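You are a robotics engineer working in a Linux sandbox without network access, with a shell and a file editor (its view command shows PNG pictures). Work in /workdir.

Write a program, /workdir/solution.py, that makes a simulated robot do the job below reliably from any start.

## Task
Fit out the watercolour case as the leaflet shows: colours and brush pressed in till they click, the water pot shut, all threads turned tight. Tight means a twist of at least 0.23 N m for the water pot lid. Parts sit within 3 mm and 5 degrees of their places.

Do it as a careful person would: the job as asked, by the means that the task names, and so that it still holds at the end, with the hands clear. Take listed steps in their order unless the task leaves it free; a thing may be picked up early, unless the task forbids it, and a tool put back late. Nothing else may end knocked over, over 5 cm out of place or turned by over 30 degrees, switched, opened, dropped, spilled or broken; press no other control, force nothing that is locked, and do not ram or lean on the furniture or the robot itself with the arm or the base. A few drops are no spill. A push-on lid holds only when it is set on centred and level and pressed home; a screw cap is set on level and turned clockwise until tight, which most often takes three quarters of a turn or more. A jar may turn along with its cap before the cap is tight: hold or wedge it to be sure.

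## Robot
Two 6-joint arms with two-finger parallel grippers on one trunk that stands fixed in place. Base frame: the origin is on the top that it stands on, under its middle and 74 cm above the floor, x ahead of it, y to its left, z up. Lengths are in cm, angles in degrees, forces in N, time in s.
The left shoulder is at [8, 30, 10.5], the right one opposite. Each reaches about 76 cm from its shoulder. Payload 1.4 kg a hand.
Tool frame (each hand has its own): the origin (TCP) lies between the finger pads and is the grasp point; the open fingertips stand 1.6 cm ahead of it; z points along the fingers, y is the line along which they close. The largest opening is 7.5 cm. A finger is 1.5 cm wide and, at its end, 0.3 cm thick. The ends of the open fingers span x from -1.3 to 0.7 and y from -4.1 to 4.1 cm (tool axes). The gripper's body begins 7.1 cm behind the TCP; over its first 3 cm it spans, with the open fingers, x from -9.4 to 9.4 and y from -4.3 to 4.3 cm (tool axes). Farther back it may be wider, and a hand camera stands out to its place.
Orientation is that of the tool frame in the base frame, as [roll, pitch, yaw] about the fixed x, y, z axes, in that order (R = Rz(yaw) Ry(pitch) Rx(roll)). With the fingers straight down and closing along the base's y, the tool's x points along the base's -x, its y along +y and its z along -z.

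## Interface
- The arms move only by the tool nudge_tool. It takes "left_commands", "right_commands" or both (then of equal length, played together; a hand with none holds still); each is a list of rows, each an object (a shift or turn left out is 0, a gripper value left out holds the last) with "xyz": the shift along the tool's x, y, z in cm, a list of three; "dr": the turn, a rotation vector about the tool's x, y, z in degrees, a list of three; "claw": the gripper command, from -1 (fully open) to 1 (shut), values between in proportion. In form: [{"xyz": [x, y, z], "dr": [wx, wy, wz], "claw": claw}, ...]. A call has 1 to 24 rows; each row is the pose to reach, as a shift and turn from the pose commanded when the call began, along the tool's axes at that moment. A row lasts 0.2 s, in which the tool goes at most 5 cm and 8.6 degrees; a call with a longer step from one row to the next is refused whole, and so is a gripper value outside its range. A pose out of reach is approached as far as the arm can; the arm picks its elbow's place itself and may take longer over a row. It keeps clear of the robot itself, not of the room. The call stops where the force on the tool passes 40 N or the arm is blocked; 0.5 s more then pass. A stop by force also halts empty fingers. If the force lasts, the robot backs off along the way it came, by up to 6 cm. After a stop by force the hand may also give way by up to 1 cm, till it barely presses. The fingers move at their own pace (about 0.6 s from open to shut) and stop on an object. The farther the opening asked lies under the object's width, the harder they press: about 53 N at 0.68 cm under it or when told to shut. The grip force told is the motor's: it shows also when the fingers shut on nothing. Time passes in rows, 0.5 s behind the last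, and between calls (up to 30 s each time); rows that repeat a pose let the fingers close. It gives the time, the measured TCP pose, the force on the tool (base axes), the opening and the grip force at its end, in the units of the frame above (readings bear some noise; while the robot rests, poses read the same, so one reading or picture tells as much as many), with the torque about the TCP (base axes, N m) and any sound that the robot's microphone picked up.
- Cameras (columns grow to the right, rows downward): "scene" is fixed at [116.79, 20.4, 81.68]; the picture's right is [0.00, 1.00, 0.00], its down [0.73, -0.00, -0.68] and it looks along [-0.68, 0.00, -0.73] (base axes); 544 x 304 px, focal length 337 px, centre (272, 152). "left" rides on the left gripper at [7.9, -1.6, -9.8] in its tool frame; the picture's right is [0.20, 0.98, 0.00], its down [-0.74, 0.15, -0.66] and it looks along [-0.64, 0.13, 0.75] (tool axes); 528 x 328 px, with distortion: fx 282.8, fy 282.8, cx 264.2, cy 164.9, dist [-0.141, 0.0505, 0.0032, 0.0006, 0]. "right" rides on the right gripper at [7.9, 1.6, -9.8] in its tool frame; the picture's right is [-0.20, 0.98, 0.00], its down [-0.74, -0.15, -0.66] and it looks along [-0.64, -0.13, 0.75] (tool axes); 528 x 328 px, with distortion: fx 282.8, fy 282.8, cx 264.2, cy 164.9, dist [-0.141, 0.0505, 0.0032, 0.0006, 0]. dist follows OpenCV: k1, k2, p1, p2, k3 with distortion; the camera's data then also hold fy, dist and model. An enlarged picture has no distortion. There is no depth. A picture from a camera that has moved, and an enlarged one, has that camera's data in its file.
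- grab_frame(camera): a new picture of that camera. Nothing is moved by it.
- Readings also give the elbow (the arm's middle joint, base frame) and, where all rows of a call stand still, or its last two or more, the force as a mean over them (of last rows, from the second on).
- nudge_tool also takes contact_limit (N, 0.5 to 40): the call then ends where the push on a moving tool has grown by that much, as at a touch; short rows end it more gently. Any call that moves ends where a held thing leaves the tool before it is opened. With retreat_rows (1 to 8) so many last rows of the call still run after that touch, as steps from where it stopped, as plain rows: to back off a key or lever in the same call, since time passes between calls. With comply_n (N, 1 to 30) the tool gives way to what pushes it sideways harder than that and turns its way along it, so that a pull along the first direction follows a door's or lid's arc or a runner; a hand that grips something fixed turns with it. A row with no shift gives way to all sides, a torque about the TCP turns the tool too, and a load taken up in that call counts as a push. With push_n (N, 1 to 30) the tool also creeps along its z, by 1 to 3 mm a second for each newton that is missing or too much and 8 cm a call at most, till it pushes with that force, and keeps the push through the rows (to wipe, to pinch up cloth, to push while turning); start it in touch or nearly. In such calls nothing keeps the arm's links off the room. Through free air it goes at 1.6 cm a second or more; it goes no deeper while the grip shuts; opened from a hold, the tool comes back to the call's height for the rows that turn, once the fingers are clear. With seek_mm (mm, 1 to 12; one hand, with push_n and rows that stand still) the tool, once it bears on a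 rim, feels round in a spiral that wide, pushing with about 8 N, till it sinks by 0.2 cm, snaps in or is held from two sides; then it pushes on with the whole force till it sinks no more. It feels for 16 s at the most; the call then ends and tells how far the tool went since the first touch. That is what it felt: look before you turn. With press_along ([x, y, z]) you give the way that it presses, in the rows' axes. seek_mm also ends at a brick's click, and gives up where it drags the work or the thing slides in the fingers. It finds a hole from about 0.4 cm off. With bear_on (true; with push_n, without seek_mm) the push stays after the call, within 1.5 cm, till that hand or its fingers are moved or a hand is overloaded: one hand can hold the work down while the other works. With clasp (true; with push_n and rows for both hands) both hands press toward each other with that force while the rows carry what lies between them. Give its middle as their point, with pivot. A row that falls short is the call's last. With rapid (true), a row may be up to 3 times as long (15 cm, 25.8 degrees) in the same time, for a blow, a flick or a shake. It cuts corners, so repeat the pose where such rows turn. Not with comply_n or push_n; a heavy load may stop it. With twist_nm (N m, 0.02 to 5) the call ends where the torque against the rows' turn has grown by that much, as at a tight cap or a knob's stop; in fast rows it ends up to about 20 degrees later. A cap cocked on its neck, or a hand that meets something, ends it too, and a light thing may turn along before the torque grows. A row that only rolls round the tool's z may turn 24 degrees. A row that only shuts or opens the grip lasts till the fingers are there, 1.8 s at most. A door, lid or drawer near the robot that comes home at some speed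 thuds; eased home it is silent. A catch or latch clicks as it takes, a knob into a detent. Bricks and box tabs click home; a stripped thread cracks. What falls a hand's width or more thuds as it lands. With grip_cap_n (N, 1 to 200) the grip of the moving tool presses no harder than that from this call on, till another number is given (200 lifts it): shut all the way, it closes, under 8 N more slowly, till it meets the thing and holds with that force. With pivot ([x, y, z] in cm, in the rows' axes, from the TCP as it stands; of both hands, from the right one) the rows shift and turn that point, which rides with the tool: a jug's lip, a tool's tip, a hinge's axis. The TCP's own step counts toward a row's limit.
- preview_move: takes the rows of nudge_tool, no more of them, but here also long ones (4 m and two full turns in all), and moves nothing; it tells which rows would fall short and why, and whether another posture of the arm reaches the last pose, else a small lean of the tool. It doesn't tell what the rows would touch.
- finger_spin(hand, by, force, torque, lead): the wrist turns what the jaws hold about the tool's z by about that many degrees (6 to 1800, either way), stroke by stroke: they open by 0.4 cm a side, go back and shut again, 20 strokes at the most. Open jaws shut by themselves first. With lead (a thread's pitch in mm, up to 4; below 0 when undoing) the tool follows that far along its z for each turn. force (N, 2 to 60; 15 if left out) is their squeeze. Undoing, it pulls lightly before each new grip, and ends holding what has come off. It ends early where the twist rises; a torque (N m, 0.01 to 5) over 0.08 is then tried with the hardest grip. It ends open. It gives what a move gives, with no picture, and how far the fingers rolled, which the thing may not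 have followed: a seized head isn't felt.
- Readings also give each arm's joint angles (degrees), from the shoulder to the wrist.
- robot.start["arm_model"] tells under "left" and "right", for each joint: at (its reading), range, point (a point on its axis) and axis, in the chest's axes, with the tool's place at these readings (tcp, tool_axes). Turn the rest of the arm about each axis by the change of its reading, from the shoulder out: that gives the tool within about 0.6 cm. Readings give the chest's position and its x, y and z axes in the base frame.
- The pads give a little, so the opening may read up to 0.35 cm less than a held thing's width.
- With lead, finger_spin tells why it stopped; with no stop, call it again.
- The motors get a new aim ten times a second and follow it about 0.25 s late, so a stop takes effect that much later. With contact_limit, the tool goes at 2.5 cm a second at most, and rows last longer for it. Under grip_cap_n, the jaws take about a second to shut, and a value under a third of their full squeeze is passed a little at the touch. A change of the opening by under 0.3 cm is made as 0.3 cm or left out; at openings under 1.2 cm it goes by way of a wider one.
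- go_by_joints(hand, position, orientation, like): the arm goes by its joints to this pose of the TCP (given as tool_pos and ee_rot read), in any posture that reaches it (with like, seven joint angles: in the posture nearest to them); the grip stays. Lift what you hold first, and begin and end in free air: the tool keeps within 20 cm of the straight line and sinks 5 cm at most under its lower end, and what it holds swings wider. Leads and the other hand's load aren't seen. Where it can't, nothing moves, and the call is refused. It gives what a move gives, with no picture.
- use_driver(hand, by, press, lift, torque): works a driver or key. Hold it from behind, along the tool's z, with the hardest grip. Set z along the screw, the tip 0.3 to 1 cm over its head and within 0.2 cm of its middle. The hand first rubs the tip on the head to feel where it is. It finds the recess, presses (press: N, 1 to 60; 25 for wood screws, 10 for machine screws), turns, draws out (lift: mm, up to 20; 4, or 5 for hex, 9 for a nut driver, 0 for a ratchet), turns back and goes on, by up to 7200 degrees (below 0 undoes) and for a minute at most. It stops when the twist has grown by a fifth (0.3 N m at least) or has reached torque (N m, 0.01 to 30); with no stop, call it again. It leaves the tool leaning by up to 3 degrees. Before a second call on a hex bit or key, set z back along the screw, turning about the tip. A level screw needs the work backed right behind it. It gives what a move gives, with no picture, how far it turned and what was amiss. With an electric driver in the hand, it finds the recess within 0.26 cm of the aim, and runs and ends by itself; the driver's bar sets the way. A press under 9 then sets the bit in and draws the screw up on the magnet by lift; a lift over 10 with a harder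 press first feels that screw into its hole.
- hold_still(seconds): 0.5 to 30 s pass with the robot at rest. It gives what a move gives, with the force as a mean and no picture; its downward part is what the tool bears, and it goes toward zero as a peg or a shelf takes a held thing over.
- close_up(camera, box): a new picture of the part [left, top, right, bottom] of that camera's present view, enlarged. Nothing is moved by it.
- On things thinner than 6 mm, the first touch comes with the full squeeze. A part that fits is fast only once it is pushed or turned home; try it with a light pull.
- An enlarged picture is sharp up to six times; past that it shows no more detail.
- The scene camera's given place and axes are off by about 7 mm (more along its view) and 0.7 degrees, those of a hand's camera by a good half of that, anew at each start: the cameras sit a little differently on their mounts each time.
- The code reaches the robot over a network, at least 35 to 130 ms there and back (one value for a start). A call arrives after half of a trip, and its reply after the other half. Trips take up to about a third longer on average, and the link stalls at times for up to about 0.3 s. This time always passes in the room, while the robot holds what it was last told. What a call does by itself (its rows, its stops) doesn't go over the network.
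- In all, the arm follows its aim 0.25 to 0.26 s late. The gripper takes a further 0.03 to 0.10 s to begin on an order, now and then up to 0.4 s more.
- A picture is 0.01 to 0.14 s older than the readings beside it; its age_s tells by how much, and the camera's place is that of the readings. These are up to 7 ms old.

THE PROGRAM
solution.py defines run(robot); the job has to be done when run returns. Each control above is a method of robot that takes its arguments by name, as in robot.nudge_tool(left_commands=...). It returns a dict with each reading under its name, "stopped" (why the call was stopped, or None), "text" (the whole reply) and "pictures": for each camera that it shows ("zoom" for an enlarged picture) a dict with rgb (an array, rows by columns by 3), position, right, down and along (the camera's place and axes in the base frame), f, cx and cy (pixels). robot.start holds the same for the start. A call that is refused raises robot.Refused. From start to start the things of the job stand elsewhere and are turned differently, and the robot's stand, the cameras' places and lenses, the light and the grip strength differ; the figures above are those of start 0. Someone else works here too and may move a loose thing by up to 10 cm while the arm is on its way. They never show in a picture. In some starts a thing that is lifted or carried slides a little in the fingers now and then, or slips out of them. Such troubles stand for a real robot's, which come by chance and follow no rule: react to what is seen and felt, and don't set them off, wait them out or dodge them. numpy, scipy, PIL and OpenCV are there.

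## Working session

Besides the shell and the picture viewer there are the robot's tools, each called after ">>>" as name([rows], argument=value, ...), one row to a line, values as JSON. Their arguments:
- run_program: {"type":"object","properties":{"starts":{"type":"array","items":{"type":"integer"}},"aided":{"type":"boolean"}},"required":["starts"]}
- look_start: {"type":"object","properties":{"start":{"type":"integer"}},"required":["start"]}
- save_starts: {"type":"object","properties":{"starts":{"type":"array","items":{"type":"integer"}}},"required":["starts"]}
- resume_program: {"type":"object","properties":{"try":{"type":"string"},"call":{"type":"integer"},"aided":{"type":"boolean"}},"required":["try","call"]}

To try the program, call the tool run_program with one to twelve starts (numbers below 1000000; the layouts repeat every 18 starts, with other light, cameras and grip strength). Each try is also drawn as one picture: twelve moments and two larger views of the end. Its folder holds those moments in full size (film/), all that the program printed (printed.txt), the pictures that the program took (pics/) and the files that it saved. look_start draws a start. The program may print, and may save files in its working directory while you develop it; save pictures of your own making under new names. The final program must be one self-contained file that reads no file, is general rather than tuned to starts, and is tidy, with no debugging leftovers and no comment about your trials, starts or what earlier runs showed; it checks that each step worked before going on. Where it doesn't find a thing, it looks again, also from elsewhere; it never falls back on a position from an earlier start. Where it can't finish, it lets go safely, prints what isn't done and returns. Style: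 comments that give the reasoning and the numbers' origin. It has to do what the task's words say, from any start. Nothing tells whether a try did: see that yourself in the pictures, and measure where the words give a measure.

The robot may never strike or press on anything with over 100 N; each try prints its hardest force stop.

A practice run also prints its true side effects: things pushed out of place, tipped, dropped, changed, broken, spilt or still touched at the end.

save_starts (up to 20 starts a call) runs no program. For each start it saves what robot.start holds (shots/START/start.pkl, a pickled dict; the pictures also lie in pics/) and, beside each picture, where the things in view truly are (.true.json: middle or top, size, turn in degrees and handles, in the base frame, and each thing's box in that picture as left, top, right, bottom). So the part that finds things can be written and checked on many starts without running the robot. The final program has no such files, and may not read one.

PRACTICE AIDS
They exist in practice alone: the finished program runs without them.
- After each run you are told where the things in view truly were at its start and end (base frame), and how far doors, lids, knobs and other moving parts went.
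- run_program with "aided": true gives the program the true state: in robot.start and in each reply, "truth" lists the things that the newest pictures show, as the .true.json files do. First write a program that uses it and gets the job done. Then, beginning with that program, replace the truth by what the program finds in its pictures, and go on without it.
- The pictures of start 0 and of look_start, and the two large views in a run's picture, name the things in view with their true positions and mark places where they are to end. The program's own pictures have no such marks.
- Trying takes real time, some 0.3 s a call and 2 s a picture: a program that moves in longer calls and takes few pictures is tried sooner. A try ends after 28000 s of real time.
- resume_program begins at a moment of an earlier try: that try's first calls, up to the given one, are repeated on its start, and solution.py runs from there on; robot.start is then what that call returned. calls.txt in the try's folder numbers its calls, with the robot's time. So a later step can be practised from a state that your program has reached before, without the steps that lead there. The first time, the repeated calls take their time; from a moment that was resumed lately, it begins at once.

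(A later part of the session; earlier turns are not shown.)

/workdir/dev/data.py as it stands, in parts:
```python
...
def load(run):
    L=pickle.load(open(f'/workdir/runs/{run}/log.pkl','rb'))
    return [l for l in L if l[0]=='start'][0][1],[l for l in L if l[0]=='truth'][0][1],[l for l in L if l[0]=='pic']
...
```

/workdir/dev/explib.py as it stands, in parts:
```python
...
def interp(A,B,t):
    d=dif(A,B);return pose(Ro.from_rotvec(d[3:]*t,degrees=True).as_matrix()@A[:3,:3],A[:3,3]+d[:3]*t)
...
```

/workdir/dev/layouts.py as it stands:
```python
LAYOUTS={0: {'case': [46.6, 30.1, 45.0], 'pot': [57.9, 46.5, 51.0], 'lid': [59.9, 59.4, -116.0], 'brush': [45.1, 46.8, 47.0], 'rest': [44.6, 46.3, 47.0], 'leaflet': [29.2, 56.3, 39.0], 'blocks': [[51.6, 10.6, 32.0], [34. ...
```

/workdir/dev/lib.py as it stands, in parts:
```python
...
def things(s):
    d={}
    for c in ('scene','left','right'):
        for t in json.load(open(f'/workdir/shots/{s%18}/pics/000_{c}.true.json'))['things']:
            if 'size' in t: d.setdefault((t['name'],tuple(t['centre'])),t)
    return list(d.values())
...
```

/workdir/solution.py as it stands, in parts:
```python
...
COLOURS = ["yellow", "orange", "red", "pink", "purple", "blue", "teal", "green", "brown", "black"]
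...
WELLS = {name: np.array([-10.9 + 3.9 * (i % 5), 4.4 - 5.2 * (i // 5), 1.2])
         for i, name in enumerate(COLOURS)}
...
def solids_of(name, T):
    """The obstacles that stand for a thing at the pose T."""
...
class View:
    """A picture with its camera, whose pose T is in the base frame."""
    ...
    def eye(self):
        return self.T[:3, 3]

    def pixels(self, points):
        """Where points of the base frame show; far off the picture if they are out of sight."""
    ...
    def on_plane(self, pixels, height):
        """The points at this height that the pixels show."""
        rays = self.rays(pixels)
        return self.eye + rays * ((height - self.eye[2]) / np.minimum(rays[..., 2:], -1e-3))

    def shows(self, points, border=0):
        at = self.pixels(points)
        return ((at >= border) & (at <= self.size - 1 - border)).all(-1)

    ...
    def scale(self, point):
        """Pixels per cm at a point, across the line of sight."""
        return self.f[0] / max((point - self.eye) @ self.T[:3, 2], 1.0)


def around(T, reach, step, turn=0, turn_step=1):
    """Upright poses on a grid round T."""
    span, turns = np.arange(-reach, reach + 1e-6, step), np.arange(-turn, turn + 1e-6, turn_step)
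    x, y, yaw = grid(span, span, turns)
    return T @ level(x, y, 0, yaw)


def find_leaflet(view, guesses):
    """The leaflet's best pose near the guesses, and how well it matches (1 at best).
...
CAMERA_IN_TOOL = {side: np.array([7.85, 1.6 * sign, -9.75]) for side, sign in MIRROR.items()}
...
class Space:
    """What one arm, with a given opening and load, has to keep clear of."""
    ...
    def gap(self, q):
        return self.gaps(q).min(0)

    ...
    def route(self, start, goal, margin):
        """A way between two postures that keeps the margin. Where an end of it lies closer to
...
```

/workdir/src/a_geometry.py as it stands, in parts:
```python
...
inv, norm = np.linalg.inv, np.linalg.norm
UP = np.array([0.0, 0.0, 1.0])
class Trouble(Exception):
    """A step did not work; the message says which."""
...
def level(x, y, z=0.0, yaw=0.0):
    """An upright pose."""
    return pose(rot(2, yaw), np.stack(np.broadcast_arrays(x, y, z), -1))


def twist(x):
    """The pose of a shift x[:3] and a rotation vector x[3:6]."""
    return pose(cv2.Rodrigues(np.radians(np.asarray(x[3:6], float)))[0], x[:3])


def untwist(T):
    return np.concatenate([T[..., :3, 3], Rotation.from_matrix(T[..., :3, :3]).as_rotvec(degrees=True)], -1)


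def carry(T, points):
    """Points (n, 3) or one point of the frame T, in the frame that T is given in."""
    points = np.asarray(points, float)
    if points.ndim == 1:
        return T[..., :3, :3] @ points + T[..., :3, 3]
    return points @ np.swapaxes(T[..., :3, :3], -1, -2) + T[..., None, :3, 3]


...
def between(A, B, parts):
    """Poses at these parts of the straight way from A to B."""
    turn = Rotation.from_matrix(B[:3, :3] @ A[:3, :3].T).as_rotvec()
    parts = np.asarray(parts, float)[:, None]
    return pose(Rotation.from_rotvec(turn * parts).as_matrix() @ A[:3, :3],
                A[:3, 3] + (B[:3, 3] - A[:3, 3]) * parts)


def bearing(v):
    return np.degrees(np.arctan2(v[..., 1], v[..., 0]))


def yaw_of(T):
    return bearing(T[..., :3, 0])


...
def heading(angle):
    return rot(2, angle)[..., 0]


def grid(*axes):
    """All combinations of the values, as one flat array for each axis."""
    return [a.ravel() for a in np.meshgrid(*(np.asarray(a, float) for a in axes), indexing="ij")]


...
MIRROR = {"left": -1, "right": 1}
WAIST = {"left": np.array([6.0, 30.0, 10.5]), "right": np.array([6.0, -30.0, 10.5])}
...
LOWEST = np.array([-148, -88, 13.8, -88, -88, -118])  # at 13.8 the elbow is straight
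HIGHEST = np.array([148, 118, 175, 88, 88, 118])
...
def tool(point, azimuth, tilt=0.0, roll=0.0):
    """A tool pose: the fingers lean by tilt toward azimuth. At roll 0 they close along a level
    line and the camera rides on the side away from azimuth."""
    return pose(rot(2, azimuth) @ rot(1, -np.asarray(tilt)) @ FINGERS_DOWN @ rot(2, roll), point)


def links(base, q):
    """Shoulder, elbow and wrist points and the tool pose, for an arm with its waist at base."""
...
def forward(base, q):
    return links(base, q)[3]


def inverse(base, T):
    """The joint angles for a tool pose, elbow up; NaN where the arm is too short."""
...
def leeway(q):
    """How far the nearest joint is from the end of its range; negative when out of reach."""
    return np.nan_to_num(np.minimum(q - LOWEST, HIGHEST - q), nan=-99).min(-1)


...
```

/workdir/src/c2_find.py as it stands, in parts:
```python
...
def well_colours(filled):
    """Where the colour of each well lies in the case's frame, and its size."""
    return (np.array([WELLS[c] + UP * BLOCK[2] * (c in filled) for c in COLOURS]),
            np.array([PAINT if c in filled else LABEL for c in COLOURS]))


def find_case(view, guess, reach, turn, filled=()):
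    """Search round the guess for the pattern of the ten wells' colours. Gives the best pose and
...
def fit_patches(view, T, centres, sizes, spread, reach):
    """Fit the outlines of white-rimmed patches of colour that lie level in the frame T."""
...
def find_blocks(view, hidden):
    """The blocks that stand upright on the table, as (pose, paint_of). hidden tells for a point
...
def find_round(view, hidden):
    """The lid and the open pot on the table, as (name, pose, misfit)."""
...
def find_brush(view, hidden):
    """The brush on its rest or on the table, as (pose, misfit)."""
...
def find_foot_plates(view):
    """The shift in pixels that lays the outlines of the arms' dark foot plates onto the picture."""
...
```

View /workdir/tmp/a.png

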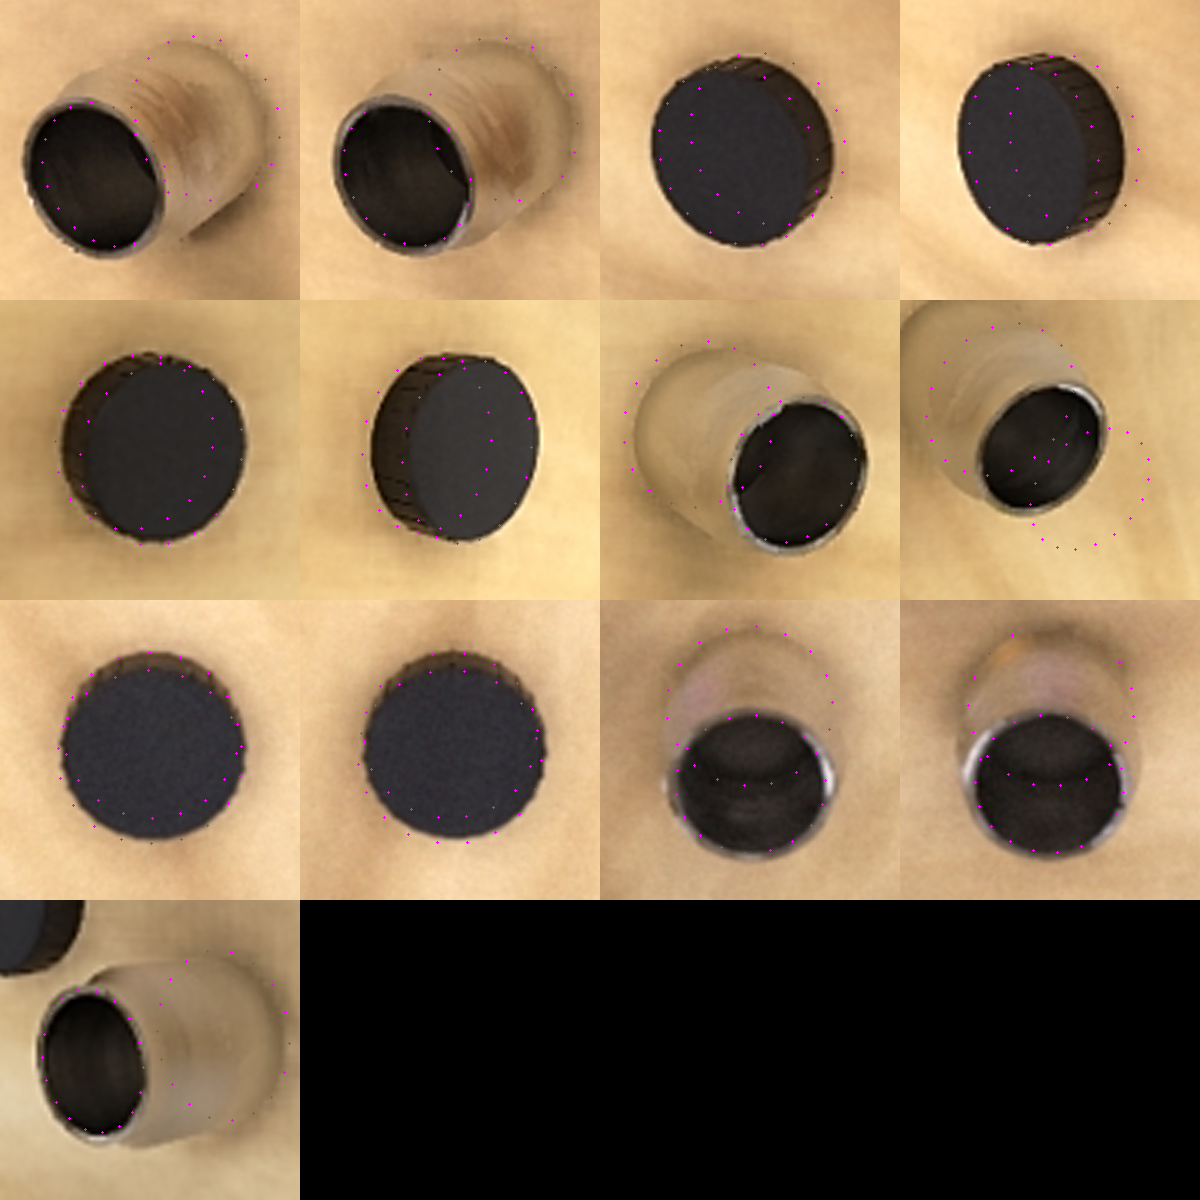

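```bash
cd /workdir; cat > src/f_hand.py <<'E'


# ======================================================================================
# Moving a hand. The joints stop short of their aim by their friction, and the motors' readings
# are off by some degrees; both are learnt while the program runs.
# ======================================================================================

def plain(values):
    return [float(v) for v in values]


# What sets the true arm apart from its readings, with the likely values and their spreads: each
# joint's zero, the sag of four joints under gravity, each joint's play, the camera's mount (shift
# and turn), and the stand (height, roll, pitch). The waist's zero only turns the whole map.
ZERO, SAG, PLAY, MOUNT, STAND = (slice(a, b) for a, b in itertools.pairwise((0, 6, 10, 16, 22, 25)))
LIKELY = np.r_[[0] * 6, [0.3] * 4, -0.14, -0.06, -0.02, -0.11, -0.14, -0.1, [0] * 9]
SPREAD = np.r_[0, [2.5] * 5, [0.6] * 4, [0.1] * 6, [0.35] * 3, [0.5] * 3, 0.4, 0.7, 0.7]
STIFFNESS = np.radians([80, 80, 80, 10, 10, 10])  # N m for a degree of each joint, from touches


def gravity_levers(q):
    """The weight's torque on shoulder, elbow, wrist pitch and wrist yaw, scaled to about 1."""
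    shoulder, elbow, wrist, T = links(pose(), q)
    hand, out = carry(T, [-4.4, 0, -11]), heading(q[..., 0])
    s, e, w, h = ((p * out).sum(-1) for p in (shoulder, elbow, wrist, hand))
    return np.stack([(h + 0.7 * w + 1.2 * e - 2.9 * s) / 100, (h + 0.7 * w - 1.7 * e) / 50, (h - w) / 12,
                     ((hand - wrist) * np.cross(UP, out)).sum(-1) / 6], -1)


def joint_errors(errors, read, sense):
    """True less read joint angles; sense tells which way each joint has moved last."""
    result = errors[ZERO] + errors[PLAY] * sense + 0 * read
    result[..., 1:5] += errors[SAG] * gravity_levers(read)
    return result


def true_base(errors, side):
    height, roll, pitch = errors[STAND]
    return pose(p=WAIST[side]) @ twist([0, 0, height, roll, pitch, 0])


class Hand:
    def __init__(self, robot, side):
        self.robot, self.side = robot, side
        self.errors, self.nominal = LIKELY.copy(), pose(p=WAIST[side])
        # How far each joint trails its aim when it has moved up, and down.
        self.lag = np.array([[0.45, 1.2, 1.0, 1.35, 1.0, 0.85]] * 2)
        self.aim, self.read, self.sense = None, None, np.zeros(6)
        self.take(robot.start)
        self.mount = inv(self.read_pose) @ View(robot.start["pictures"][side]).T
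        self.grip = 1 - self.opening / 3.75

    def take(self, reply):
        """Note the readings of a reply."""
        self.reply, before = reply, self.read
        turn = Rotation.from_euler("xyz", reply[self.side + "_ee_rot"], degrees=True).as_matrix()
        self.read_pose = pose(turn, reply[self.side + "_tool_pos"])
        j, s = reply[self.side + "_joint angles"], MIRROR[self.side]
        self.read = np.array([s * j[0], j[1], j[3], j[4], s * (j[5] - 90), s * j[6]])
        fine = inverse(self.nominal, self.read_pose)  # the pose is told with more digits
        if np.abs(fine - self.read).max() < 0.2:
            self.read = fine
        if before is not None:
            self.sense = np.clip(self.sense + (self.read - before) / 0.12, -1, 1)
        self.opening = reply[self.side + "_gripper_width"]
        return reply

    @property
    def base(self):
        return true_base(self.errors, self.side)

    @property
    def q(self):
        """The true joint angles."""
        return self.read + joint_errors(self.errors, self.read, self.sense)

    @property
    def pose(self):
        return forward(self.base, self.q)

    def camera(self, errors, read, sense):
        true = read + joint_errors(errors, read, sense)
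        return forward(true_base(errors, self.side), true) @ self.mount @ twist(errors[MOUNT])

    def look(self):
        """A picture, with the camera's true pose."""
        view = View(self.robot.grab_frame(camera=self.side)["pictures"][self.side])
        view.T = self.camera(self.errors, self.read, self.sense)
        return view

    def anchor(self):
        """Rows count from the commanded pose, which can't be read: set it to a known one."""
        T = self.read_pose
        angles = Rotation.from_matrix(T[:3, :3]).as_euler("xyz", degrees=True)
        self.take(self.robot.go_by_joints(hand=self.side, position=plain(T[:3, 3]), orientation=plain(angles),
                                          like=plain(self.reply[self.side + "_joint angles"])))
        self.aim = T

    def command(self, aims, **options):
        """Command the motors to these angles in turn; tells why it stopped, if it did."""
        if self.aim is None:
            self.anchor()
        poses, way = forward(self.nominal, np.clip(aims, LOWEST + 0.3, HIGHEST - 0.3)), []
        for a, b in zip([self.aim, *poses], poses):
            step = untwist(inv(a) @ b)
            count = int(max(norm(step[:3]) / 4.9, norm(step[3:]) / 8.4)) + 1  # a row's limits
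            way += list(between(a, b, np.arange(1, count + 1) / count))
        for k in range(0, len(way), 24):
            part = way[k:k + 24]
            rows = [{"xyz": plain(s[:3]), "dr": plain(s[3:]), "claw": float(self.grip)}
                    for s in untwist(inv(self.aim) @ np.array(part))]
            self.take(self.robot.nudge_tool(**{self.side + "_commands": rows}, **options))
            self.aim = part[-1]
            if self.reply["stopped"]:
                self.aim = None
                return self.reply["stopped"]
        return None

    @property
    def aims(self):
        """The angles that the motors are commanded to."""
        if self.aim is None:
            self.anchor()
        aims = inverse(self.nominal, self.aim)
        return self.read if np.isnan(aims).any() else aims

    def follow(self, way, pace=1.0, **options):
        """Move through these true postures, each joint led by its lag and its play."""
        way = np.concatenate([self.q[None], np.atleast_2d(way)])
        poses = forward(self.base, way)
        steps = untwist(inv(poses[:-1]) @ poses[1:])
        rows = np.r_[0, np.cumsum(np.maximum(norm(steps[:, :3], axis=1) / 3.6, norm(steps[:, 3:], axis=1) / 6.5) / pace + 1e-6)]
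        marks = np.linspace(0, rows[-1], int(rows[-1]) + 2)[1:]
        at, sense, moved, aims = self.q, self.sense, np.zeros(6, bool), []
        for q in np.stack([np.interp(marks, rows, joint) for joint in way.T], -1):
            moves = np.abs(q - at) > 0.08
            sense, at, moved = np.where(moves, np.sign(q - at), sense), np.where(moves, q, at), moved | moves
            wanted = q - joint_errors(self.errors, q - joint_errors(self.errors, q, sense), sense)
            # A joint that is to stay is aimed at the middle of its friction, where it won't creep.
            aims.append(wanted + np.where(moved, np.where(sense > 0, self.lag[0], -self.lag[1]), (self.lag[0] - self.lag[1]) / 2))
        stopped = self.command(np.array(aims + aims[-1:]), **options)
        self.sense = np.where(moved, sense, self.sense)
        self.miss = np.where(moved, wanted - self.read, 0)
        return stopped

    def learn(self):
        """After a move through free air, take in by how much the joints missed. Near the arm's full
        stretch the robot departs from the commanded angles, so nothing is learnt there."""
        if self.read[2] > 35:
            miss = 0.6 * np.clip(self.miss, -0.5, 0.5)
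            self.lag = np.clip(self.lag + [miss * (self.sense > 0), -miss * (self.sense < 0)], 0.1, 3.0)

    def line(self, goal):
        """The postures on the TCP's straight way to a pose."""
        step = untwist(inv(self.pose) @ goal)
        count = int(max(norm(step[:3]), norm(step[3:]) / 3)) + 1
        way = inverse(self.base, between(self.pose, goal, np.arange(1, count + 1) / count))
        if leeway(way).min() < 0:
            raise Trouble("the way leaves the arm's reach")
        return way

    def move(self, goal, pace=0.5):
        """Go straight to a pose, through free air."""
        if self.follow(self.line(goal), pace):
            raise Trouble("the hand met something: " + self.reply["stopped"])
        self.learn()

    def settle(self, goal, within=0.1):
        """The same, and again until the TCP is that near."""
        for _ in range(4):
            self.move(goal)
            if norm(self.pose[:3, 3] - goal[:3, 3]) < within:
                break

    def set_opening(self, opening, **options):
        self.grip = np.clip(1 - opening / 3.75, -1, 1)
        self.command([self.aims], **options)
E
cat > src/g_world.py <<'E'


# ======================================================================================
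# Knowing where things are
# ======================================================================================

class World:
    """The robot's hands, and the poses of the things by their names."""

    def __init__(self, robot):
        self.robot = robot
        self.hands = {side: Hand(robot, side) for side in MIRROR}
        self.hand, self.other = self.hands.values()
        self.things = {}
        self.seated = set()  # what is in its place in the case
        self.load = None  # balls in the tool frame for what the hand holds

    # ---------------------------------------------------------------- moving about

    def space(self, opening=None, without=(), load=None):
        obstacles = [s for name, T in self.things.items() if name not in without for s in solids_of(name, T)]
        return Space(self.hand, self.hand.opening if opening is None else opening, obstacles, self.other,
                     self.load if load is None else load)

    def travel(self, q, margin=2.0):
        """Go to a posture by a clear way."""
        if self.hand.follow(self.space().route(self.hand.q, q, margin)):
            raise Trouble("the arm met something: " + self.hand.reply["stopped"])
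        self.hand.learn()

    def lookouts(self, point, distances, margin):
        """Clear postures that have the point in the camera's view, and how slantwise (degrees)."""
        hand = self.hand
        a, t, d = grid(np.arange(-100, 101, 25), [-20, 0, 15, 30, 45], distances)
        turn, tilt, roll, distance = np.c_[[a, t, 0 * a, d], grid([-15, 0, 15], [30, 45, 60], [-90, -60, 60, 90], distances)]
        T = tool(np.zeros(3), bearing(point - WAIST[hand.side]) + turn, tilt, roll)
        # This line of sight passes over the fingertips and lies in the picture's upper half.
        sight = np.array([-0.39, -0.1 * MIRROR[hand.side], 0.92])
        T[:, :3, 3] = point - (T[:, :3, :3] @ (CAMERA_IN_TOOL[hand.side] + distance[:, None] * sight)[..., None])[..., 0]
        Q, slant = inverse(hand.base, T), np.degrees(np.arccos(-(T[:, :3, :3] @ sight)[:, 2]))
        good = (leeway(Q) > 4) & (self.space().gap(Q) > margin)
        return Q[good], slant[good]

    # ---------------------------------------------------------------- the start

    def hidden_from(self, view):
        """A test whether a point is out of the view's sight, or in a place where no loose part
        can be: the leaflet and the case's wells carry pictures of the parts."""
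        screen = solids_of("leaflet", self.things["leaflet"])[0] if "leaflet" in self.things else None
        board = solids_of("case", self.things["case"])[0]

        def hidden(point):
            sight = np.linspace(point, view.eye, int(norm(view.eye - point)) + 2)
            return (screen is not None and distance(sight, screen).min() < -1
                    or distance(point * [1, 1, 0], board) < 0.3
                    or norm(point - WAIST[self.hand.side]) > 90)
        return hidden

    def survey(self):
        """Find the case and the leaflet with the fixed camera, and choose the arm."""
        scene = View(self.robot.grab_frame(camera="scene")["pictures"]["scene"])
        self.plates = scene.pixels(np.array(list(WAIST.values())) * [1, 1, 0]) + find_foot_plates(scene)
        self.scene, self.scene_error = scene, np.eye(4)
        self.align_scene()
        case, score = find_case(self.aligned(scene), level(35, 0), 50, 180)
        if score < 3:
            raise Trouble("the case is not in sight")
        self.things["case"] = case
        self.hand, self.other = sorted(self.hands.values(), key=lambda h: norm(case[:3, 3] - WAIST[h.side]))
        # The leaflet stands behind the case.
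        self.things["leaflet"] = find_leaflet(self.aligned(scene), around(case @ level(5, 24), 16, 2, 30, 6))[0]
        # Enlarged tiles of 8 pixels per cm cover what the arm can reach; they overlap by a block.
        size = scene.size * scene.scale(case[:3, 3]) / 8
        counts = np.ceil((scene.size - 0.15 * size) / (0.85 * size)).astype(int)
        self.tiles = []
        for corner in itertools.product(*(np.linspace(0, s, n) for s, n in zip(scene.size - size, counts))):
            spots = scene.on_plane(corner + size * np.array(grid([0.1, 0.5, 0.9], [0.1, 0.5, 0.9])).T, 0)
            if ((norm(spots - WAIST[self.hand.side], axis=1) < 78) & (spots[:, 0] > 5)).any():
                box = [int(v) for v in (*corner, *(corner + size))]
                self.tiles.append(View(self.robot.close_up(camera="scene", box=box)["pictures"]["zoom"]))
        self.read_tiles()

    def aligned(self, view):
        view = copy.copy(view)
        view.T = self.scene_error @ view.T
        return view

    def align_scene(self, points=np.zeros((0, 3)), pixels=np.zeros((0, 2))):
        """Correct the fixed camera's pose by the foot plates and by points that the hand has found."""
        waist = pose(p=WAIST[self.hand.side])

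        def errors(x):
            # Its mount is off by 0.7 cm and 0.7 degrees; the hand's map is turned by the waist's zero.
            mount = self.scene.T @ twist(x[:6] * [0.7, 0.7, 1.2, 0.7, 0.7, 0.7]) @ inv(self.scene.T)
            return mount, waist @ level(0, 0, 0, 1.2 * x[6]) @ inv(waist) @ mount

        def misses(x):
            mount, whole = errors(x)
            plates = self.scene.pixels(carry(inv(mount), np.array(list(WAIST.values())) * [1, 1, 0]))
            return np.r_[x, (plates - self.plates).ravel() / 1.5,
                         (self.scene.pixels(carry(inv(whole), points)) - pixels).ravel() / 0.7]

        self.scene_error = errors(least_squares(misses, np.zeros(7), loss="soft_l1").x)[1]

    def read_tiles(self):
        seen = {}
        for tile in map(self.aligned, self.tiles):
            for name, T, misfit in self.sightings(tile):
                if misfit < seen.get(name, (None, np.inf))[1]:
                    seen[name] = T, misfit
        for name, (T, _) in seen.items():
            self.note(name, T)

    def sightings(self, view):
        """The loose parts in a view, as (name, pose, misfit)."""
        hidden = self.hidden_from(view)
        found = [(COLOURS[paint.argmin()], T, paint.min()) for T, paint in find_blocks(view, hidden)]
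        return found + find_round(view, hidden) + [("brush", *f) for f in find_brush(view, hidden)]

    def note(self, name, T):
        self.things[name] = T
        if name == "brush" and "rest" not in self.things:
            self.things["rest"] = T @ level(0, 0, -T[2, 3])

    def calibrate(self):
        """Look at the case from postures that differ as much as they can, and fit the arm's errors
        such that all pictures agree on one case that lies on the table."""
        hand, coarse = self.hand, self.things["case"]
        Q, slant = self.lookouts(carry(coarse, np.mean(list(WELLS.values()), axis=0)), (20, 24, 28), 3.5)
        Q, weight = Q[slant < 48], np.array([2, 2, 2, 1, 1, 0.5])
        if len(Q) < 7:
            raise Trouble("no room to look at the case")
        chosen = [Q[norm(Q - np.median(Q, axis=0), axis=1).argmin()]]
        while len(chosen) < 12:
            chosen.append(Q[norm((Q[:, None] - np.array(chosen)) * weight, axis=2).min(1).argmax()])
        sights, spare, chosen = [], chosen[7:], chosen[:7]
        while len(sights) < 7 and chosen + spare:
            pool = chosen or spare
            self.travel(pool.pop(0 if not sights else norm(np.array(pool) - hand.q, axis=1).argmin()), 3.0)
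            view = hand.look()
            case, score = find_case(view, self.things["case"], 14, 30)
            fit = fit_patches(view, case, *well_colours(()), (1.5, 1.5, 1.5, 5, 5, 5), 9)
            if score > 2.5 and fit.share > 0.5:
                sights.append((hand.read, hand.sense, inv(view.T) @ fit.T))
                self.fit_arm(sights)
        if len(sights) < 5:
            raise Trouble("the hand's camera does not find the case")
        wells = well_colours(())[0][[0, 4, 5, 9]]
        tiles = [t for t in map(self.aligned, self.tiles) if t.shows(carry(coarse, wells), 10).all()]
        seen = fit_patches(tiles[0], coarse, *well_colours(()), (1, 1, 0, 0, 0, 4), 4).T if tiles else coarse
        before = self.scene_error
        self.align_scene(carry(self.things["case"], wells), self.aligned(self.scene).pixels(carry(seen, wells)))
        leaflet = self.things["leaflet"]
        moved = self.aligned(self.scene).on_plane(self.scene.pixels(carry(inv(before), leaflet[:3, 3])), 0)
        self.things["leaflet"] = level(*moved, yaw_of(self.scene_error @ inv(before) @ leaflet))
        self.things.pop("rest", None)
        self.read_tiles()

    def fit_arm(self, sights):
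        hand = self.hand
        read, sense, seen = (np.array(column) for column in zip(*sights))
        last = hand.camera(hand.errors, read[-1], sense[-1]) @ seen[-1]

        def unpack(x):
            return LIKELY + SPREAD * x[:-3], level(*last[:2, 3], 0, yaw_of(last)) @ level(*x[-3:-1], 0, x[-1])

        def misses(x):
            errors, case = unpack(x)
            off = untwist(inv(case) @ hand.camera(errors, read, sense) @ seen)
            return np.r_[x[:-3], (off / [0.1, 0.1, 0.1, 0.25, 0.25, 0.25]).ravel()]  # a picture's scatter

        result = least_squares(misses, np.zeros(len(LIKELY) + 3), loss="soft_l1")
        hand.errors, self.things["case"] = unpack(result.x)
        return result.fun[len(LIKELY):].reshape(-1, 6)
E
sed -i '1i import copy' src/a_geometry.py
python3 --version
cat > dev/log.py <<'E'


import pickle, time
np.set_printoptions(precision=2, suppress=True, linewidth=170)
LOG = []
def slim(r): return {k: v for k, v in r.items() if k not in ('pictures', 'arm_model')}
def save(): pickle.dump(LOG, open('log.pkl', 'wb'))
def pack(v): return dict(rgb=v.rgb.astype(np.uint8),right=v.T[:3,0],down=v.T[:3,1],along=v.T[:3,2],position=v.eye,f=v.f[0],fy=v.f[1],cx=v.centre[0]+.5,cy=v.centre[1]+.5,dist=v.dist)
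_look = Hand.look
def _logged(self):
    v = _look(self); LOG.append(('pic', pack(v), self.pose, self.opening, TAG[0])); return v
TAG = ['']
Hand.look = _logged
def keep(w, name='state.pkl'):
    d = dict(things=w.things, seated=w.seated, side=w.hand.side, errors=w.hand.errors, lag=w.hand.lag, mount=w.hand.mount)
    pickle.dump(d, open(name, 'wb'))
E
cat > dev/e6.py <<'E'

def run(robot):
    w = World(robot)
    t0 = time.process_time(); w.survey(); print(w.hand.side, len(w.tiles), '%.1fs' % (time.process_time() - t0), sorted(w.things))
    before = dict(w.things)
    w.calibrate(); print(w.hand.errors, w.hand.lag, '%.1fs' % (time.process_time() - t0))
    lay = min(LAYOUTS.values(), key=lambda l: norm(np.array(l['case'][:2]) - w.things['case'][:2, 3]) + norm(np.array(l['blocks'][0][:2]) - w.things.get('yellow', pose())[:2, 3]) + norm(np.array(l['blocks'][1][:2]) - w.things.get('orange', pose())[:2, 3]))
    P = {k: level(v[0], v[1], 0, v[2]) for k, v in lay.items() if k != 'blocks'}
    for c, v in zip(COLOURS, lay['blocks']): P[c] = level(v[0], v[1], 0, v[2])
    P['brush'] = P['brush'] @ level(-0.65, 0, 1.2)
    if 'leaflet' in P: P['leaflet'] = P['leaflet'] @ level(0, -9.65)
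    G = w.things['case'] @ inv(P['case'])
    print(untwist(G), [(k, (T[:2, 3] - (G @ P[k])[:2, 3]).round(1).tolist()) for k, T in w.things.items() if k in P], 'missing', set(P) - set(w.things))
    keep(w); save()
E
cat > mk <<'E'
#!/bin/sh
cd /workdir; cat src/*.py "$@" > solution.py; python3 -m pyflakes solution.py 2>/dev/null; python3 -m py_compile solution.py
E
chmod +x mk; ./mk dev/log.py dev/layouts.py dev/e6.py
```

```text
Python 3.13.15
```

>>> run_program(starts=[2,1,7])

```text
start 2: the program ran to its end; ended at 25 s after 29 calls; force stops 0; side effects: none; picture: runs/012_start2/film.png
truly, at the start (base frame, cm): watercolour case middle [46.8, 27.6, 1.5], turned 29.0 degrees; water pot middle [67.9, 35.3, 2.2], turned 46.0 degrees; watercolour block middle [35.3, 10.6, 0.8], turned 15.0 degrees; watercolour block middle [12.9, 11.9, 0.8], turned 89.0 degrees; watercolour block middle [24.3, 11.7, 0.8], turned 57.0 degrees; watercolour block middle [73.1, 40.8, 0.8], turned 48.0 degrees; watercolour block middle [72.3, 56.2, 0.8], turned 70.0 degrees; watercolour block middle [47.8, 6.5, 0.8], turned 33.0 degrees; watercolour block middle [28.3, 16.2, 0.8], turned 72.0 degrees; watercolour block middle [59.9, 42.0, 0.8], turned 66.0 degrees; watercolour block middle [16.2, 6.7, 0.8], turned 15.0 degrees; water pot lid middle [68.3, 50.9, 0.7], turned -130.0 degrees; travel brush middle [39.2, 40.3, 1.8], turned 49.0 degrees; brush rest middle [38.8, 39.8, 0.9], turned 49.0 degrees; watercolour leaflet middle [31.5, 54.6, 13.3], turned 48.0 degrees
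truly, at the end (base frame, cm): watercolour case middle [46.8, 27.6, 1.5], turned 29.0 degrees; water pot middle [67.9, 35.3, 2.2], turned 46.0 degrees; watercolour block middle [35.3, 10.6, 0.8], turned 15.0 degrees; watercolour block middle [12.9, 11.9, 0.8], turned 89.0 degrees; watercolour block middle [24.3, 11.7, 0.8], turned 57.0 degrees; watercolour block middle [73.1, 40.8, 0.8], turned 48.0 degrees; watercolour block middle [18.1, 22.2, 0.8], turned 55.0 degrees; watercolour block middle [72.3, 56.2, 0.8], turned 70.0 degrees; watercolour block middle [47.8, 6.5, 0.8], turned 33.0 degrees; watercolour block middle [28.3, 16.2, 0.8], turned 72.0 degrees; watercolour block middle [59.9, 42.0, 0.8], turned 66.0 degrees; watercolour block middle [16.2, 6.7, 0.8], turned 15.0 degrees; water pot lid middle [68.3, 50.9, 0.7], turned -130.0 degrees; travel brush middle [39.2, 40.3, 1.8], turned 49.0 degrees; brush rest middle [38.8, 39.8, 0.9], turned 49.0 degrees; watercolour leaflet middle [31.5, 54.6, 13.3], turned 48.0 degrees
left 12 1.5s ['black', 'blue', 'brown', 'brush', 'case', 'green', 'leaflet', 'lid', 'orange', 'pink', 'red', 'rest', 'teal', 'yellow']
[ 0.    0.18 -0.6  -1.89  2.2   3.8   0.38  0.38  0.51  0.17 -0.2  -0.1  -0.05 -0.1  -0.08 -0.04 -0.06  0.26 -0.12 -0.62 -0.52 -0.18 -0.03  0.17 -0.68] [[0.72 1.   0.89 1.24 1.   1.56]
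 [0.34 0.81 1.35 1.21 0.92 1.07]] 4.0s
[ 0.7  -0.01  0.    0.    0.   -0.5 ] [('case', [0.0, 0.0]), ('leaflet', [-0.0, 1.3]), ('yellow', [-0.3, -0.1]), ('green', [-32.1, -25.5]), ('red', [-0.3, 0.0]), ('orange', [-0.4, 0.0]), ('brown', [44.0, 34.9]), ('teal', [19.0, -10.1]), ('pink', [-0.0, -0.1]), ('brush', [0.0, 0.1]), ('lid', [0.0, -0.1]), ('blue', [25.0, 49.4]), ('rest', [-0.0, 0.1])] missing {'pot', 'purple'}

start 1: the program ran to its end; ended at 38 s after 33 calls; force stops 0; side effects: none; picture: runs/012_start1/film.png
truly, at the start (base frame, cm): watercolour case middle [43.5, -33.6, 1.5], turned -60.0 degrees; water pot middle [67.0, -37.1, 2.2], turned -19.0 degrees; watercolour block middle [26.6, -23.1, 0.8], turned -65.0 degrees; watercolour block middle [27.3, -4.5, 0.8], turned -16.0 degrees; watercolour block middle [26.6, -11.5, 0.8], turned -40.0 degrees; watercolour block middle [50.1, -62.4, 0.8], turned -26.0 degrees; watercolour block middle [45.3, -11.9, 0.8], turned -53.0 degrees; watercolour block middle [58.9, -52.1, 0.8], turned -37.0 degrees; watercolour block middle [21.4, -31.7, 0.8], turned -26.0 degrees; watercolour block middle [31.1, -15.1, 0.8], turned -52.0 degrees; watercolour block middle [39.8, -50.9, 0.8], turned -73.0 degrees; watercolour block middle [14.9, -27.8, 0.8], turned -68.0 degrees; water pot lid middle [65.6, -55.1, 0.7], turned 152.0 degrees; travel brush middle [52.8, -22.3, 1.8], turned -46.0 degrees; etching press drive gear middle [44.0, 36.9, 7.0], turned to 0.0 degrees (shut 0.0, open 360.0); etching press roller middle [59.1, 52.0, 16.3], turned to 0.0 degrees (shut 0.0, open 360.0)
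truly, at the end (base frame, cm): watercolour case middle [46.0, -39.0, 1.5], turned -59.0 degrees; water pot middle [67.0, -37.1, 2.2], turned -19.0 degrees; watercolour block middle [26.6, -23.1, 0.8], turned -65.0 degrees; watercolour block middle [26.6, -11.5, 0.8], turned -40.0 degrees; watercolour block middle [50.1, -62.4, 0.8], turned -26.0 degrees; watercolour block middle [45.3, -11.9, 0.8], turned -53.0 degrees; watercolour block middle [58.9, -52.1, 0.8], turned -37.0 degrees; watercolour block middle [21.4, -31.7, 0.8], turned -26.0 degrees; watercolour block middle [31.1, -15.1, 0.8], turned -52.0 degrees; watercolour block middle [39.8, -50.9, 0.8], turned -73.0 degrees; watercolour block middle [14.9, -27.8, 0.8], turned -68.0 degrees; water pot lid middle [65.6, -55.1, 0.7], turned 152.0 degrees; travel brush middle [52.8, -22.3, 1.8], turned -46.0 degrees; etching press drive gear middle [44.0, 36.9, 7.0], turned to 0.0 degrees (shut 0.0, open 360.0); brush rest middle [52.3, -21.8, 0.9], turned -46.0 degrees; watercolour leaflet middle [68.1, -11.8, 13.3], turned -48.0 degrees
truly, parts that move: etching press drive gear turns from 0 (shut) to 360 (open) degrees: 0 at the start, 0 to 0 on the way, 0 at the end; etching press roller turns from 0 (shut) to 360 (open) degrees: 0 at the start, 0 to 0 on the way, 0 at the end
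right 8 1.1s ['black', 'blue', 'brown', 'brush', 'case', 'green', 'leaflet', 'lid', 'orange', 'pink', 'purple', 'red', 'rest', 'teal', 'yellow']
[ 0.    1.02 -1.2  -2.43 -1.54  1.61  0.11  0.31 -0.16  1.1  -0.15 -0.05 -0.01 -0.12 -0.01 -0.06 -0.15  0.27 -0.76 -0.37 -0.44 -0.14 -0.33 -0.28 -0.32] [[0.67 1.42 1.17 1.29 1.12 1.13]
 [0.53 1.12 1.5  1.1  0.82 1.31]] 3.8s
[ 0.42 -0.76  0.    0.    0.    0.94] [('case', [0.0, 0.0]), ('black', [-0.5, 0.6]), ('red', [-0.1, 0.6]), ('green', [-0.0, 0.5]), ('orange', [0.1, 0.7]), ('brown', [-0.4, -0.1]), ('yellow', [-0.2, 0.4]), ('purple', [0.2, 0.3]), ('teal', [-0.4, 0.4]), ('brush', [0.3, 0.0]), ('blue', [-0.1, -0.3]), ('pink', [-0.4, -0.4]), ('lid', [0.1, -0.5])] missing {'pot'}

start 7: the program crashed; ended at 0 s after 1 calls; force stops 0; side effects: none; picture: runs/012_start7/film.png
truly, at the start (base frame, cm): watercolour case middle [22.2, -19.7, 1.5], turned -98.0 degrees; water pot middle [35.4, -39.1, 2.2], turned -98.0 degrees; watercolour block middle [7.5, -4.0, 0.8], turned -130.0 degrees; watercolour block middle [34.0, 17.5, 0.8], turned -55.0 degrees; watercolour block middle [34.2, 10.8, 0.8], turned -60.0 degrees; watercolour block middle [28.7, -38.0, 0.8], turned -57.0 degrees; watercolour block middle [31.1, 1.4, 0.8], turned -54.0 degrees; watercolour block middle [9.6, -42.8, 0.8], turned -84.0 degrees; watercolour block middle [18.0, 0.0, 0.8], turned -74.0 degrees; watercolour block middle [23.6, 4.6, 0.8], turned -110.0 degrees; watercolour block middle [18.9, -42.2, 0.8], turned -122.0 degrees; watercolour block middle [24.2, 17.3, 0.8], turned -114.0 degrees; water pot lid middle [35.4, -49.2, 0.7], turned 81.0 degrees; travel brush middle [38.3, -19.5, 1.8], turned -107.0 degrees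; brush rest middle [38.5, -18.9, 0.9], turned -107.0 degrees; watercolour leaflet middle [55.3, -7.6, 13.3], turned -89.0 degrees
truly, at the end (base frame, cm): watercolour case middle [22.2, -19.7, 1.5], turned -98.0 degrees; water pot middle [35.4, -39.1, 2.2], turned -98.0 degrees; watercolour block middle [7.5, -4.0, 0.8], turned -130.0 degrees; watercolour block middle [34.0, 17.5, 0.8], turned -55.0 degrees; watercolour block middle [34.2, 10.8, 0.8], turned -60.0 degrees; watercolour block middle [28.7, -38.0, 0.8], turned -57.0 degrees; watercolour block middle [31.1, 1.4, 0.8], turned -54.0 degrees; watercolour block middle [9.6, -42.8, 0.8], turned -84.0 degrees; watercolour block middle [18.0, 0.0, 0.8], turned -74.0 degrees; watercolour block middle [23.6, 4.6, 0.8], turned -110.0 degrees; watercolour block middle [18.9, -42.2, 0.8], turned -122.0 degrees; watercolour block middle [24.2, 17.3, 0.8], turned -114.0 degrees; water pot lid middle [35.4, -49.2, 0.7], turned 81.0 degrees; travel brush middle [38.3, -19.5, 1.8], turned -107.0 degrees; brush rest middle [38.5, -18.9, 0.9], turned -107.0 degrees; watercolour leaflet middle [55.3, -7.6, 13.3], turned -89.0 degrees
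Traceback (most recent call last):
  File "solution.py", line 1143, in run
    t0 = time.process_time(); w.survey(); print(w.hand.side, len(w.tiles), '%.1fs' % (time.process_time() - t0), sorted(w.things))
                              ~~~~~~~~^^
  File "solution.py", line 1014, in survey
    raise Trouble("the case is not in sight")
<run_path>.Trouble: the case is not in sight
```

```bash
cd /workdir; cat > tmp/t18.py <<'E'
from dev.data import *
from dev.layouts import LAYOUTS
ims=[]
for s in list(range(20))+[24,25,27]:
    st=pickle.load(open(f'shots/{s}/start.pkl','rb'));c=LAYOUTS[s%18]['case'];o=[]
    for cam in ('scene','left','right'):
        v=View(st['pictures'][cam]);T,sc=find_case(v,level(35,0),50,180)
        o.append('%s %.1f %s'%(cam,sc,untwist(inv(level(c[0],c[1],0,c[2]))@T)[[0,1,5]].round(0)))
        if s in (7,8,25): ims.append(v.rgb)
    print(s,*o)
wr(tile(ims,3))
E
./py tmp/t18.py
```

```text
0 scene 5.5 [ 0. -1.  0.] left 7.3 [ 0. -0.  3.] right 1.5 [ -40.  -57. -142.]
1 scene 7.4 [-1. -1. -0.] left 1.2 [-58.  34.  75.] right 1.9 [ 6. -2. 80.]
2 scene 4.6 [-1.  1.  1.] left 6.1 [-0.  1.  3.] right 1.6 [-11. -61.  38.]
3 scene 4.4 [ 0. -0.  1.] left 1.4 [-49.  51. 136.] right 2.0 [  -1.   -7. -102.]
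4 scene 6.4 [ 0.  1. -2.] left 1.5 [-51.  46.  70.] right 2.3 [  1.  -2. -57.]
5 scene 4.4 [-0. -2. -3.] left 6.1 [-0.  2.  8.] right 1.8 [-29. -55.  30.]
6 scene 6.3 [-2.  0. -2.] left 1.6 [-61.  35. 113.] right 2.2 [-10.  28. 100.]
7 scene 2.4 [1. 1. 0.] left 1.4 [ -40.   26. -134.] right 2.0 [-16.  32. 160.]
8 scene 4.9 [-1.  3.  3.] left 5.6 [-1.  1. -2.] right 1.8 [-23. -60.  35.]
9 scene 5.6 [0. 1. 2.] left 1.1 [-7. 35. 69.] right 1.6 [-33. -49.  27.]
10 scene 7.2 [-0. -1. -2.] left 1.3 [-64.  43. 115.] right 2.1 [ 3. 26. 40.]
11 scene 5.7 [-2.  1.  1.] left 1.6 [-50.  51.  64.] right 2.8 [-4.  2. 61.]
12 scene 4.8 [0. 1. 0.] left 6.9 [0. 0. 0.] right 1.8 [-64. -46. -72.]
13 scene 5.9 [ 0.  0. -2.] left 1.6 [-46.  55. 128.] right 1.9 [   1.   -7. -124.]
14 scene 7.3 [-1.  2.  0.] left 1.3 [-51.  45.  78.] right 3.8 [ 1. -5.  5.]
15 scene 7.4 [-0.  0.  2.] left 1.1 [  5.  31. -98.] right 1.7 [-44. -38.  87.]
16 scene 7.0 [-2. -1. -0.] left 1.5 [-54.  49. 142.] right 1.6 [10.  7. 74.]
17 scene 6.4 [-2.  2.  1.] left 1.6 [-51.  52. 138.] right 2.1 [-1. -2.  3.]
18 scene 4.7 [0. 1. 0.] left 6.2 [1. 0. 0.] right 1.7 [-29. -56.  22.]
19 scene 6.1 [-2. -1. -0.] left 1.6 [-62.  32.  75.] right 2.0 [  8.   2. 112.]
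24 scene 5.8 [ 2.  2. -2.] left 1.4 [-26.  45.  73.] right 2.1 [ 1. 28.  8.]
25 scene 3.9 [-3. -2.  0.] left 1.6 [-63.  36. 115.] right 2.0 [-18.  37. 133.]
27 scene 6.5 [-0. -2. -0.] left 1.1 [  7. -33.  -8.] right 1.6 [-33. -58. -63.]
```

View /workdir/tmp/a.png

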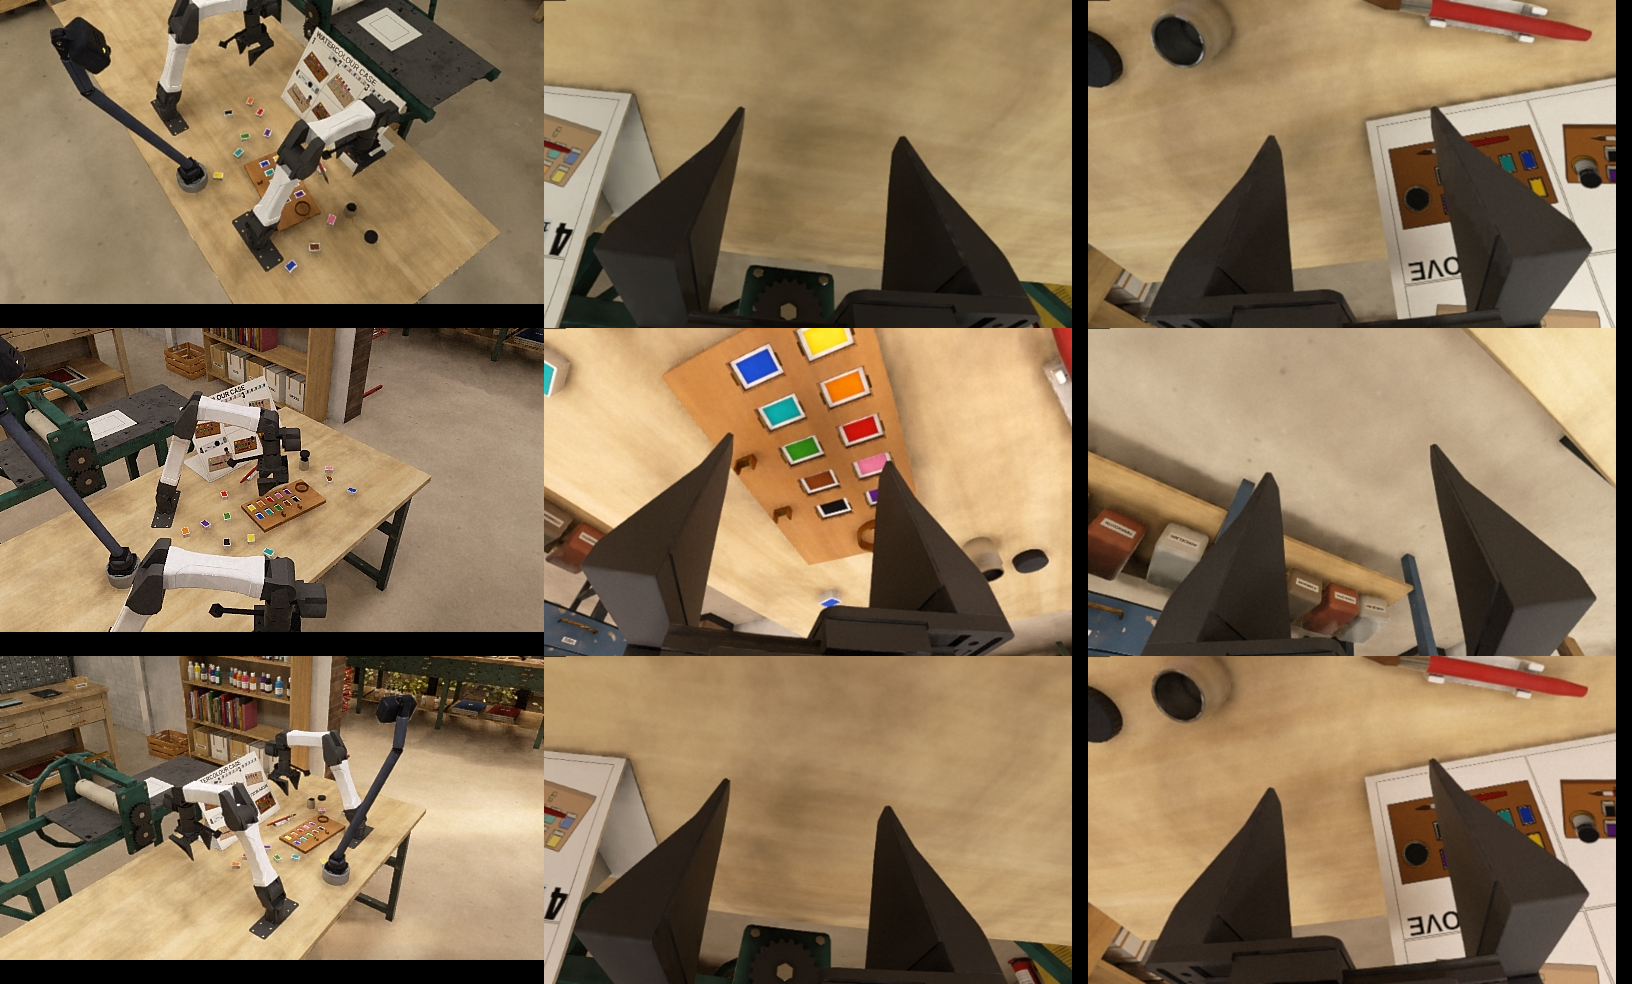

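>>> save_starts(starts=[100,101,102,103,104,105,106,107,108,109,110,111,112,113,114,115,116,117,118,119])

```text
shots/100: start.pkl, pics/000_scene.true.json, pics/000_right.true.json, pics/000_left.true.json
shots/101: start.pkl, pics/000_scene.true.json, pics/000_right.true.json, pics/000_left.true.json
shots/102: start.pkl, pics/000_scene.true.json, pics/000_right.true.json, pics/000_left.true.json
shots/103: start.pkl, pics/000_scene.true.json, pics/000_right.true.json, pics/000_left.true.json
shots/104: start.pkl, pics/000_scene.true.json, pics/000_right.true.json, pics/000_left.true.json
shots/105: start.pkl, pics/000_scene.true.json, pics/000_right.true.json, pics/000_left.true.json
shots/106: start.pkl, pics/000_scene.true.json, pics/000_right.true.json, pics/000_left.true.json
shots/107: start.pkl, pics/000_scene.true.json, pics/000_right.true.json, pics/000_left.true.json
shots/108: start.pkl, pics/000_scene.true.json, pics/000_right.true.json, pics/000_left.true.json
shots/109: start.pkl, pics/000_scene.true.json, pics/000_right.true.json, pics/000_left.true.json
shots/110: start.pkl, pics/000_scene.true.json, pics/000_right.true.json, pics/000_left.true.json
shots/111: start.pkl, pics/000_scene.true.json, pics/000_right.true.json, pics/000_left.true.json
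shots/112: start.pkl, pics/000_scene.true.json, pics/000_right.true.json, pics/000_left.true.json
shots/113: start.pkl, pics/000_scene.true.json, pics/000_right.true.json, pics/000_left.true.json
shots/114: start.pkl, pics/000_scene.true.json, pics/000_right.true.json, pics/000_left.true.json
shots/115: start.pkl, pics/000_scene.true.json, pics/000_right.true.json, pics/000_left.true.json
shots/116: start.pkl, pics/000_scene.true.json, pics/000_right.true.json, pics/000_left.true.json
start 117: the simulator could not run this start; take another
shots/118: start.pkl, pics/000_scene.true.json, pics/000_right.true.json, pics/000_left.true.json
shots/119: start.pkl, pics/000_scene.true.json, pics/000_right.true.json, pics/000_left.true.json
```

>>> save_starts(starts=[120,121,122,123,124,125,126,127,128,129,130,131,132,133,134,135,136,150,151,154])

```text
shots/120: start.pkl, pics/000_scene.true.json, pics/000_right.true.json, pics/000_left.true.json
shots/121: start.pkl, pics/000_scene.true.json, pics/000_right.true.json, pics/000_left.true.json
shots/122: start.pkl, pics/000_scene.true.json, pics/000_right.true.json, pics/000_left.true.json
start 123: the simulator could not run this start; take another
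shots/124: start.pkl, pics/000_scene.true.json, pics/000_right.true.json, pics/000_left.true.json
shots/125: start.pkl, pics/000_scene.true.json, pics/000_right.true.json, pics/000_left.true.json
shots/126: start.pkl, pics/000_scene.true.json, pics/000_right.true.json, pics/000_left.true.json
shots/127: start.pkl, pics/000_scene.true.json, pics/000_right.true.json, pics/000_left.true.json
shots/128: start.pkl, pics/000_scene.true.json, pics/000_right.true.json, pics/000_left.true.json
shots/129: start.pkl, pics/000_scene.true.json, pics/000_right.true.json, pics/000_left.true.json
shots/130: start.pkl, pics/000_scene.true.json, pics/000_right.true.json, pics/000_left.true.json
shots/131: start.pkl, pics/000_scene.true.json, pics/000_right.true.json, pics/000_left.true.json
shots/132: start.pkl, pics/000_scene.true.json, pics/000_right.true.json, pics/000_left.true.json
shots/133: start.pkl, pics/000_scene.true.json, pics/000_right.true.json, pics/000_left.true.json
shots/134: start.pkl, pics/000_scene.true.json, pics/000_right.true.json, pics/000_left.true.json
shots/135: start.pkl, pics/000_scene.true.json, pics/000_right.true.json, pics/000_left.true.json
shots/136: start.pkl, pics/000_scene.true.json, pics/000_right.true.json, pics/000_left.true.json
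shots/150: start.pkl, pics/000_scene.true.json, pics/000_right.true.json, pics/000_left.true.json
shots/151: start.pkl, pics/000_scene.true.json, pics/000_right.true.json, pics/000_left.true.json
shots/154: start.pkl, pics/000_scene.true.json, pics/000_right.true.json, pics/000_left.true.json
```

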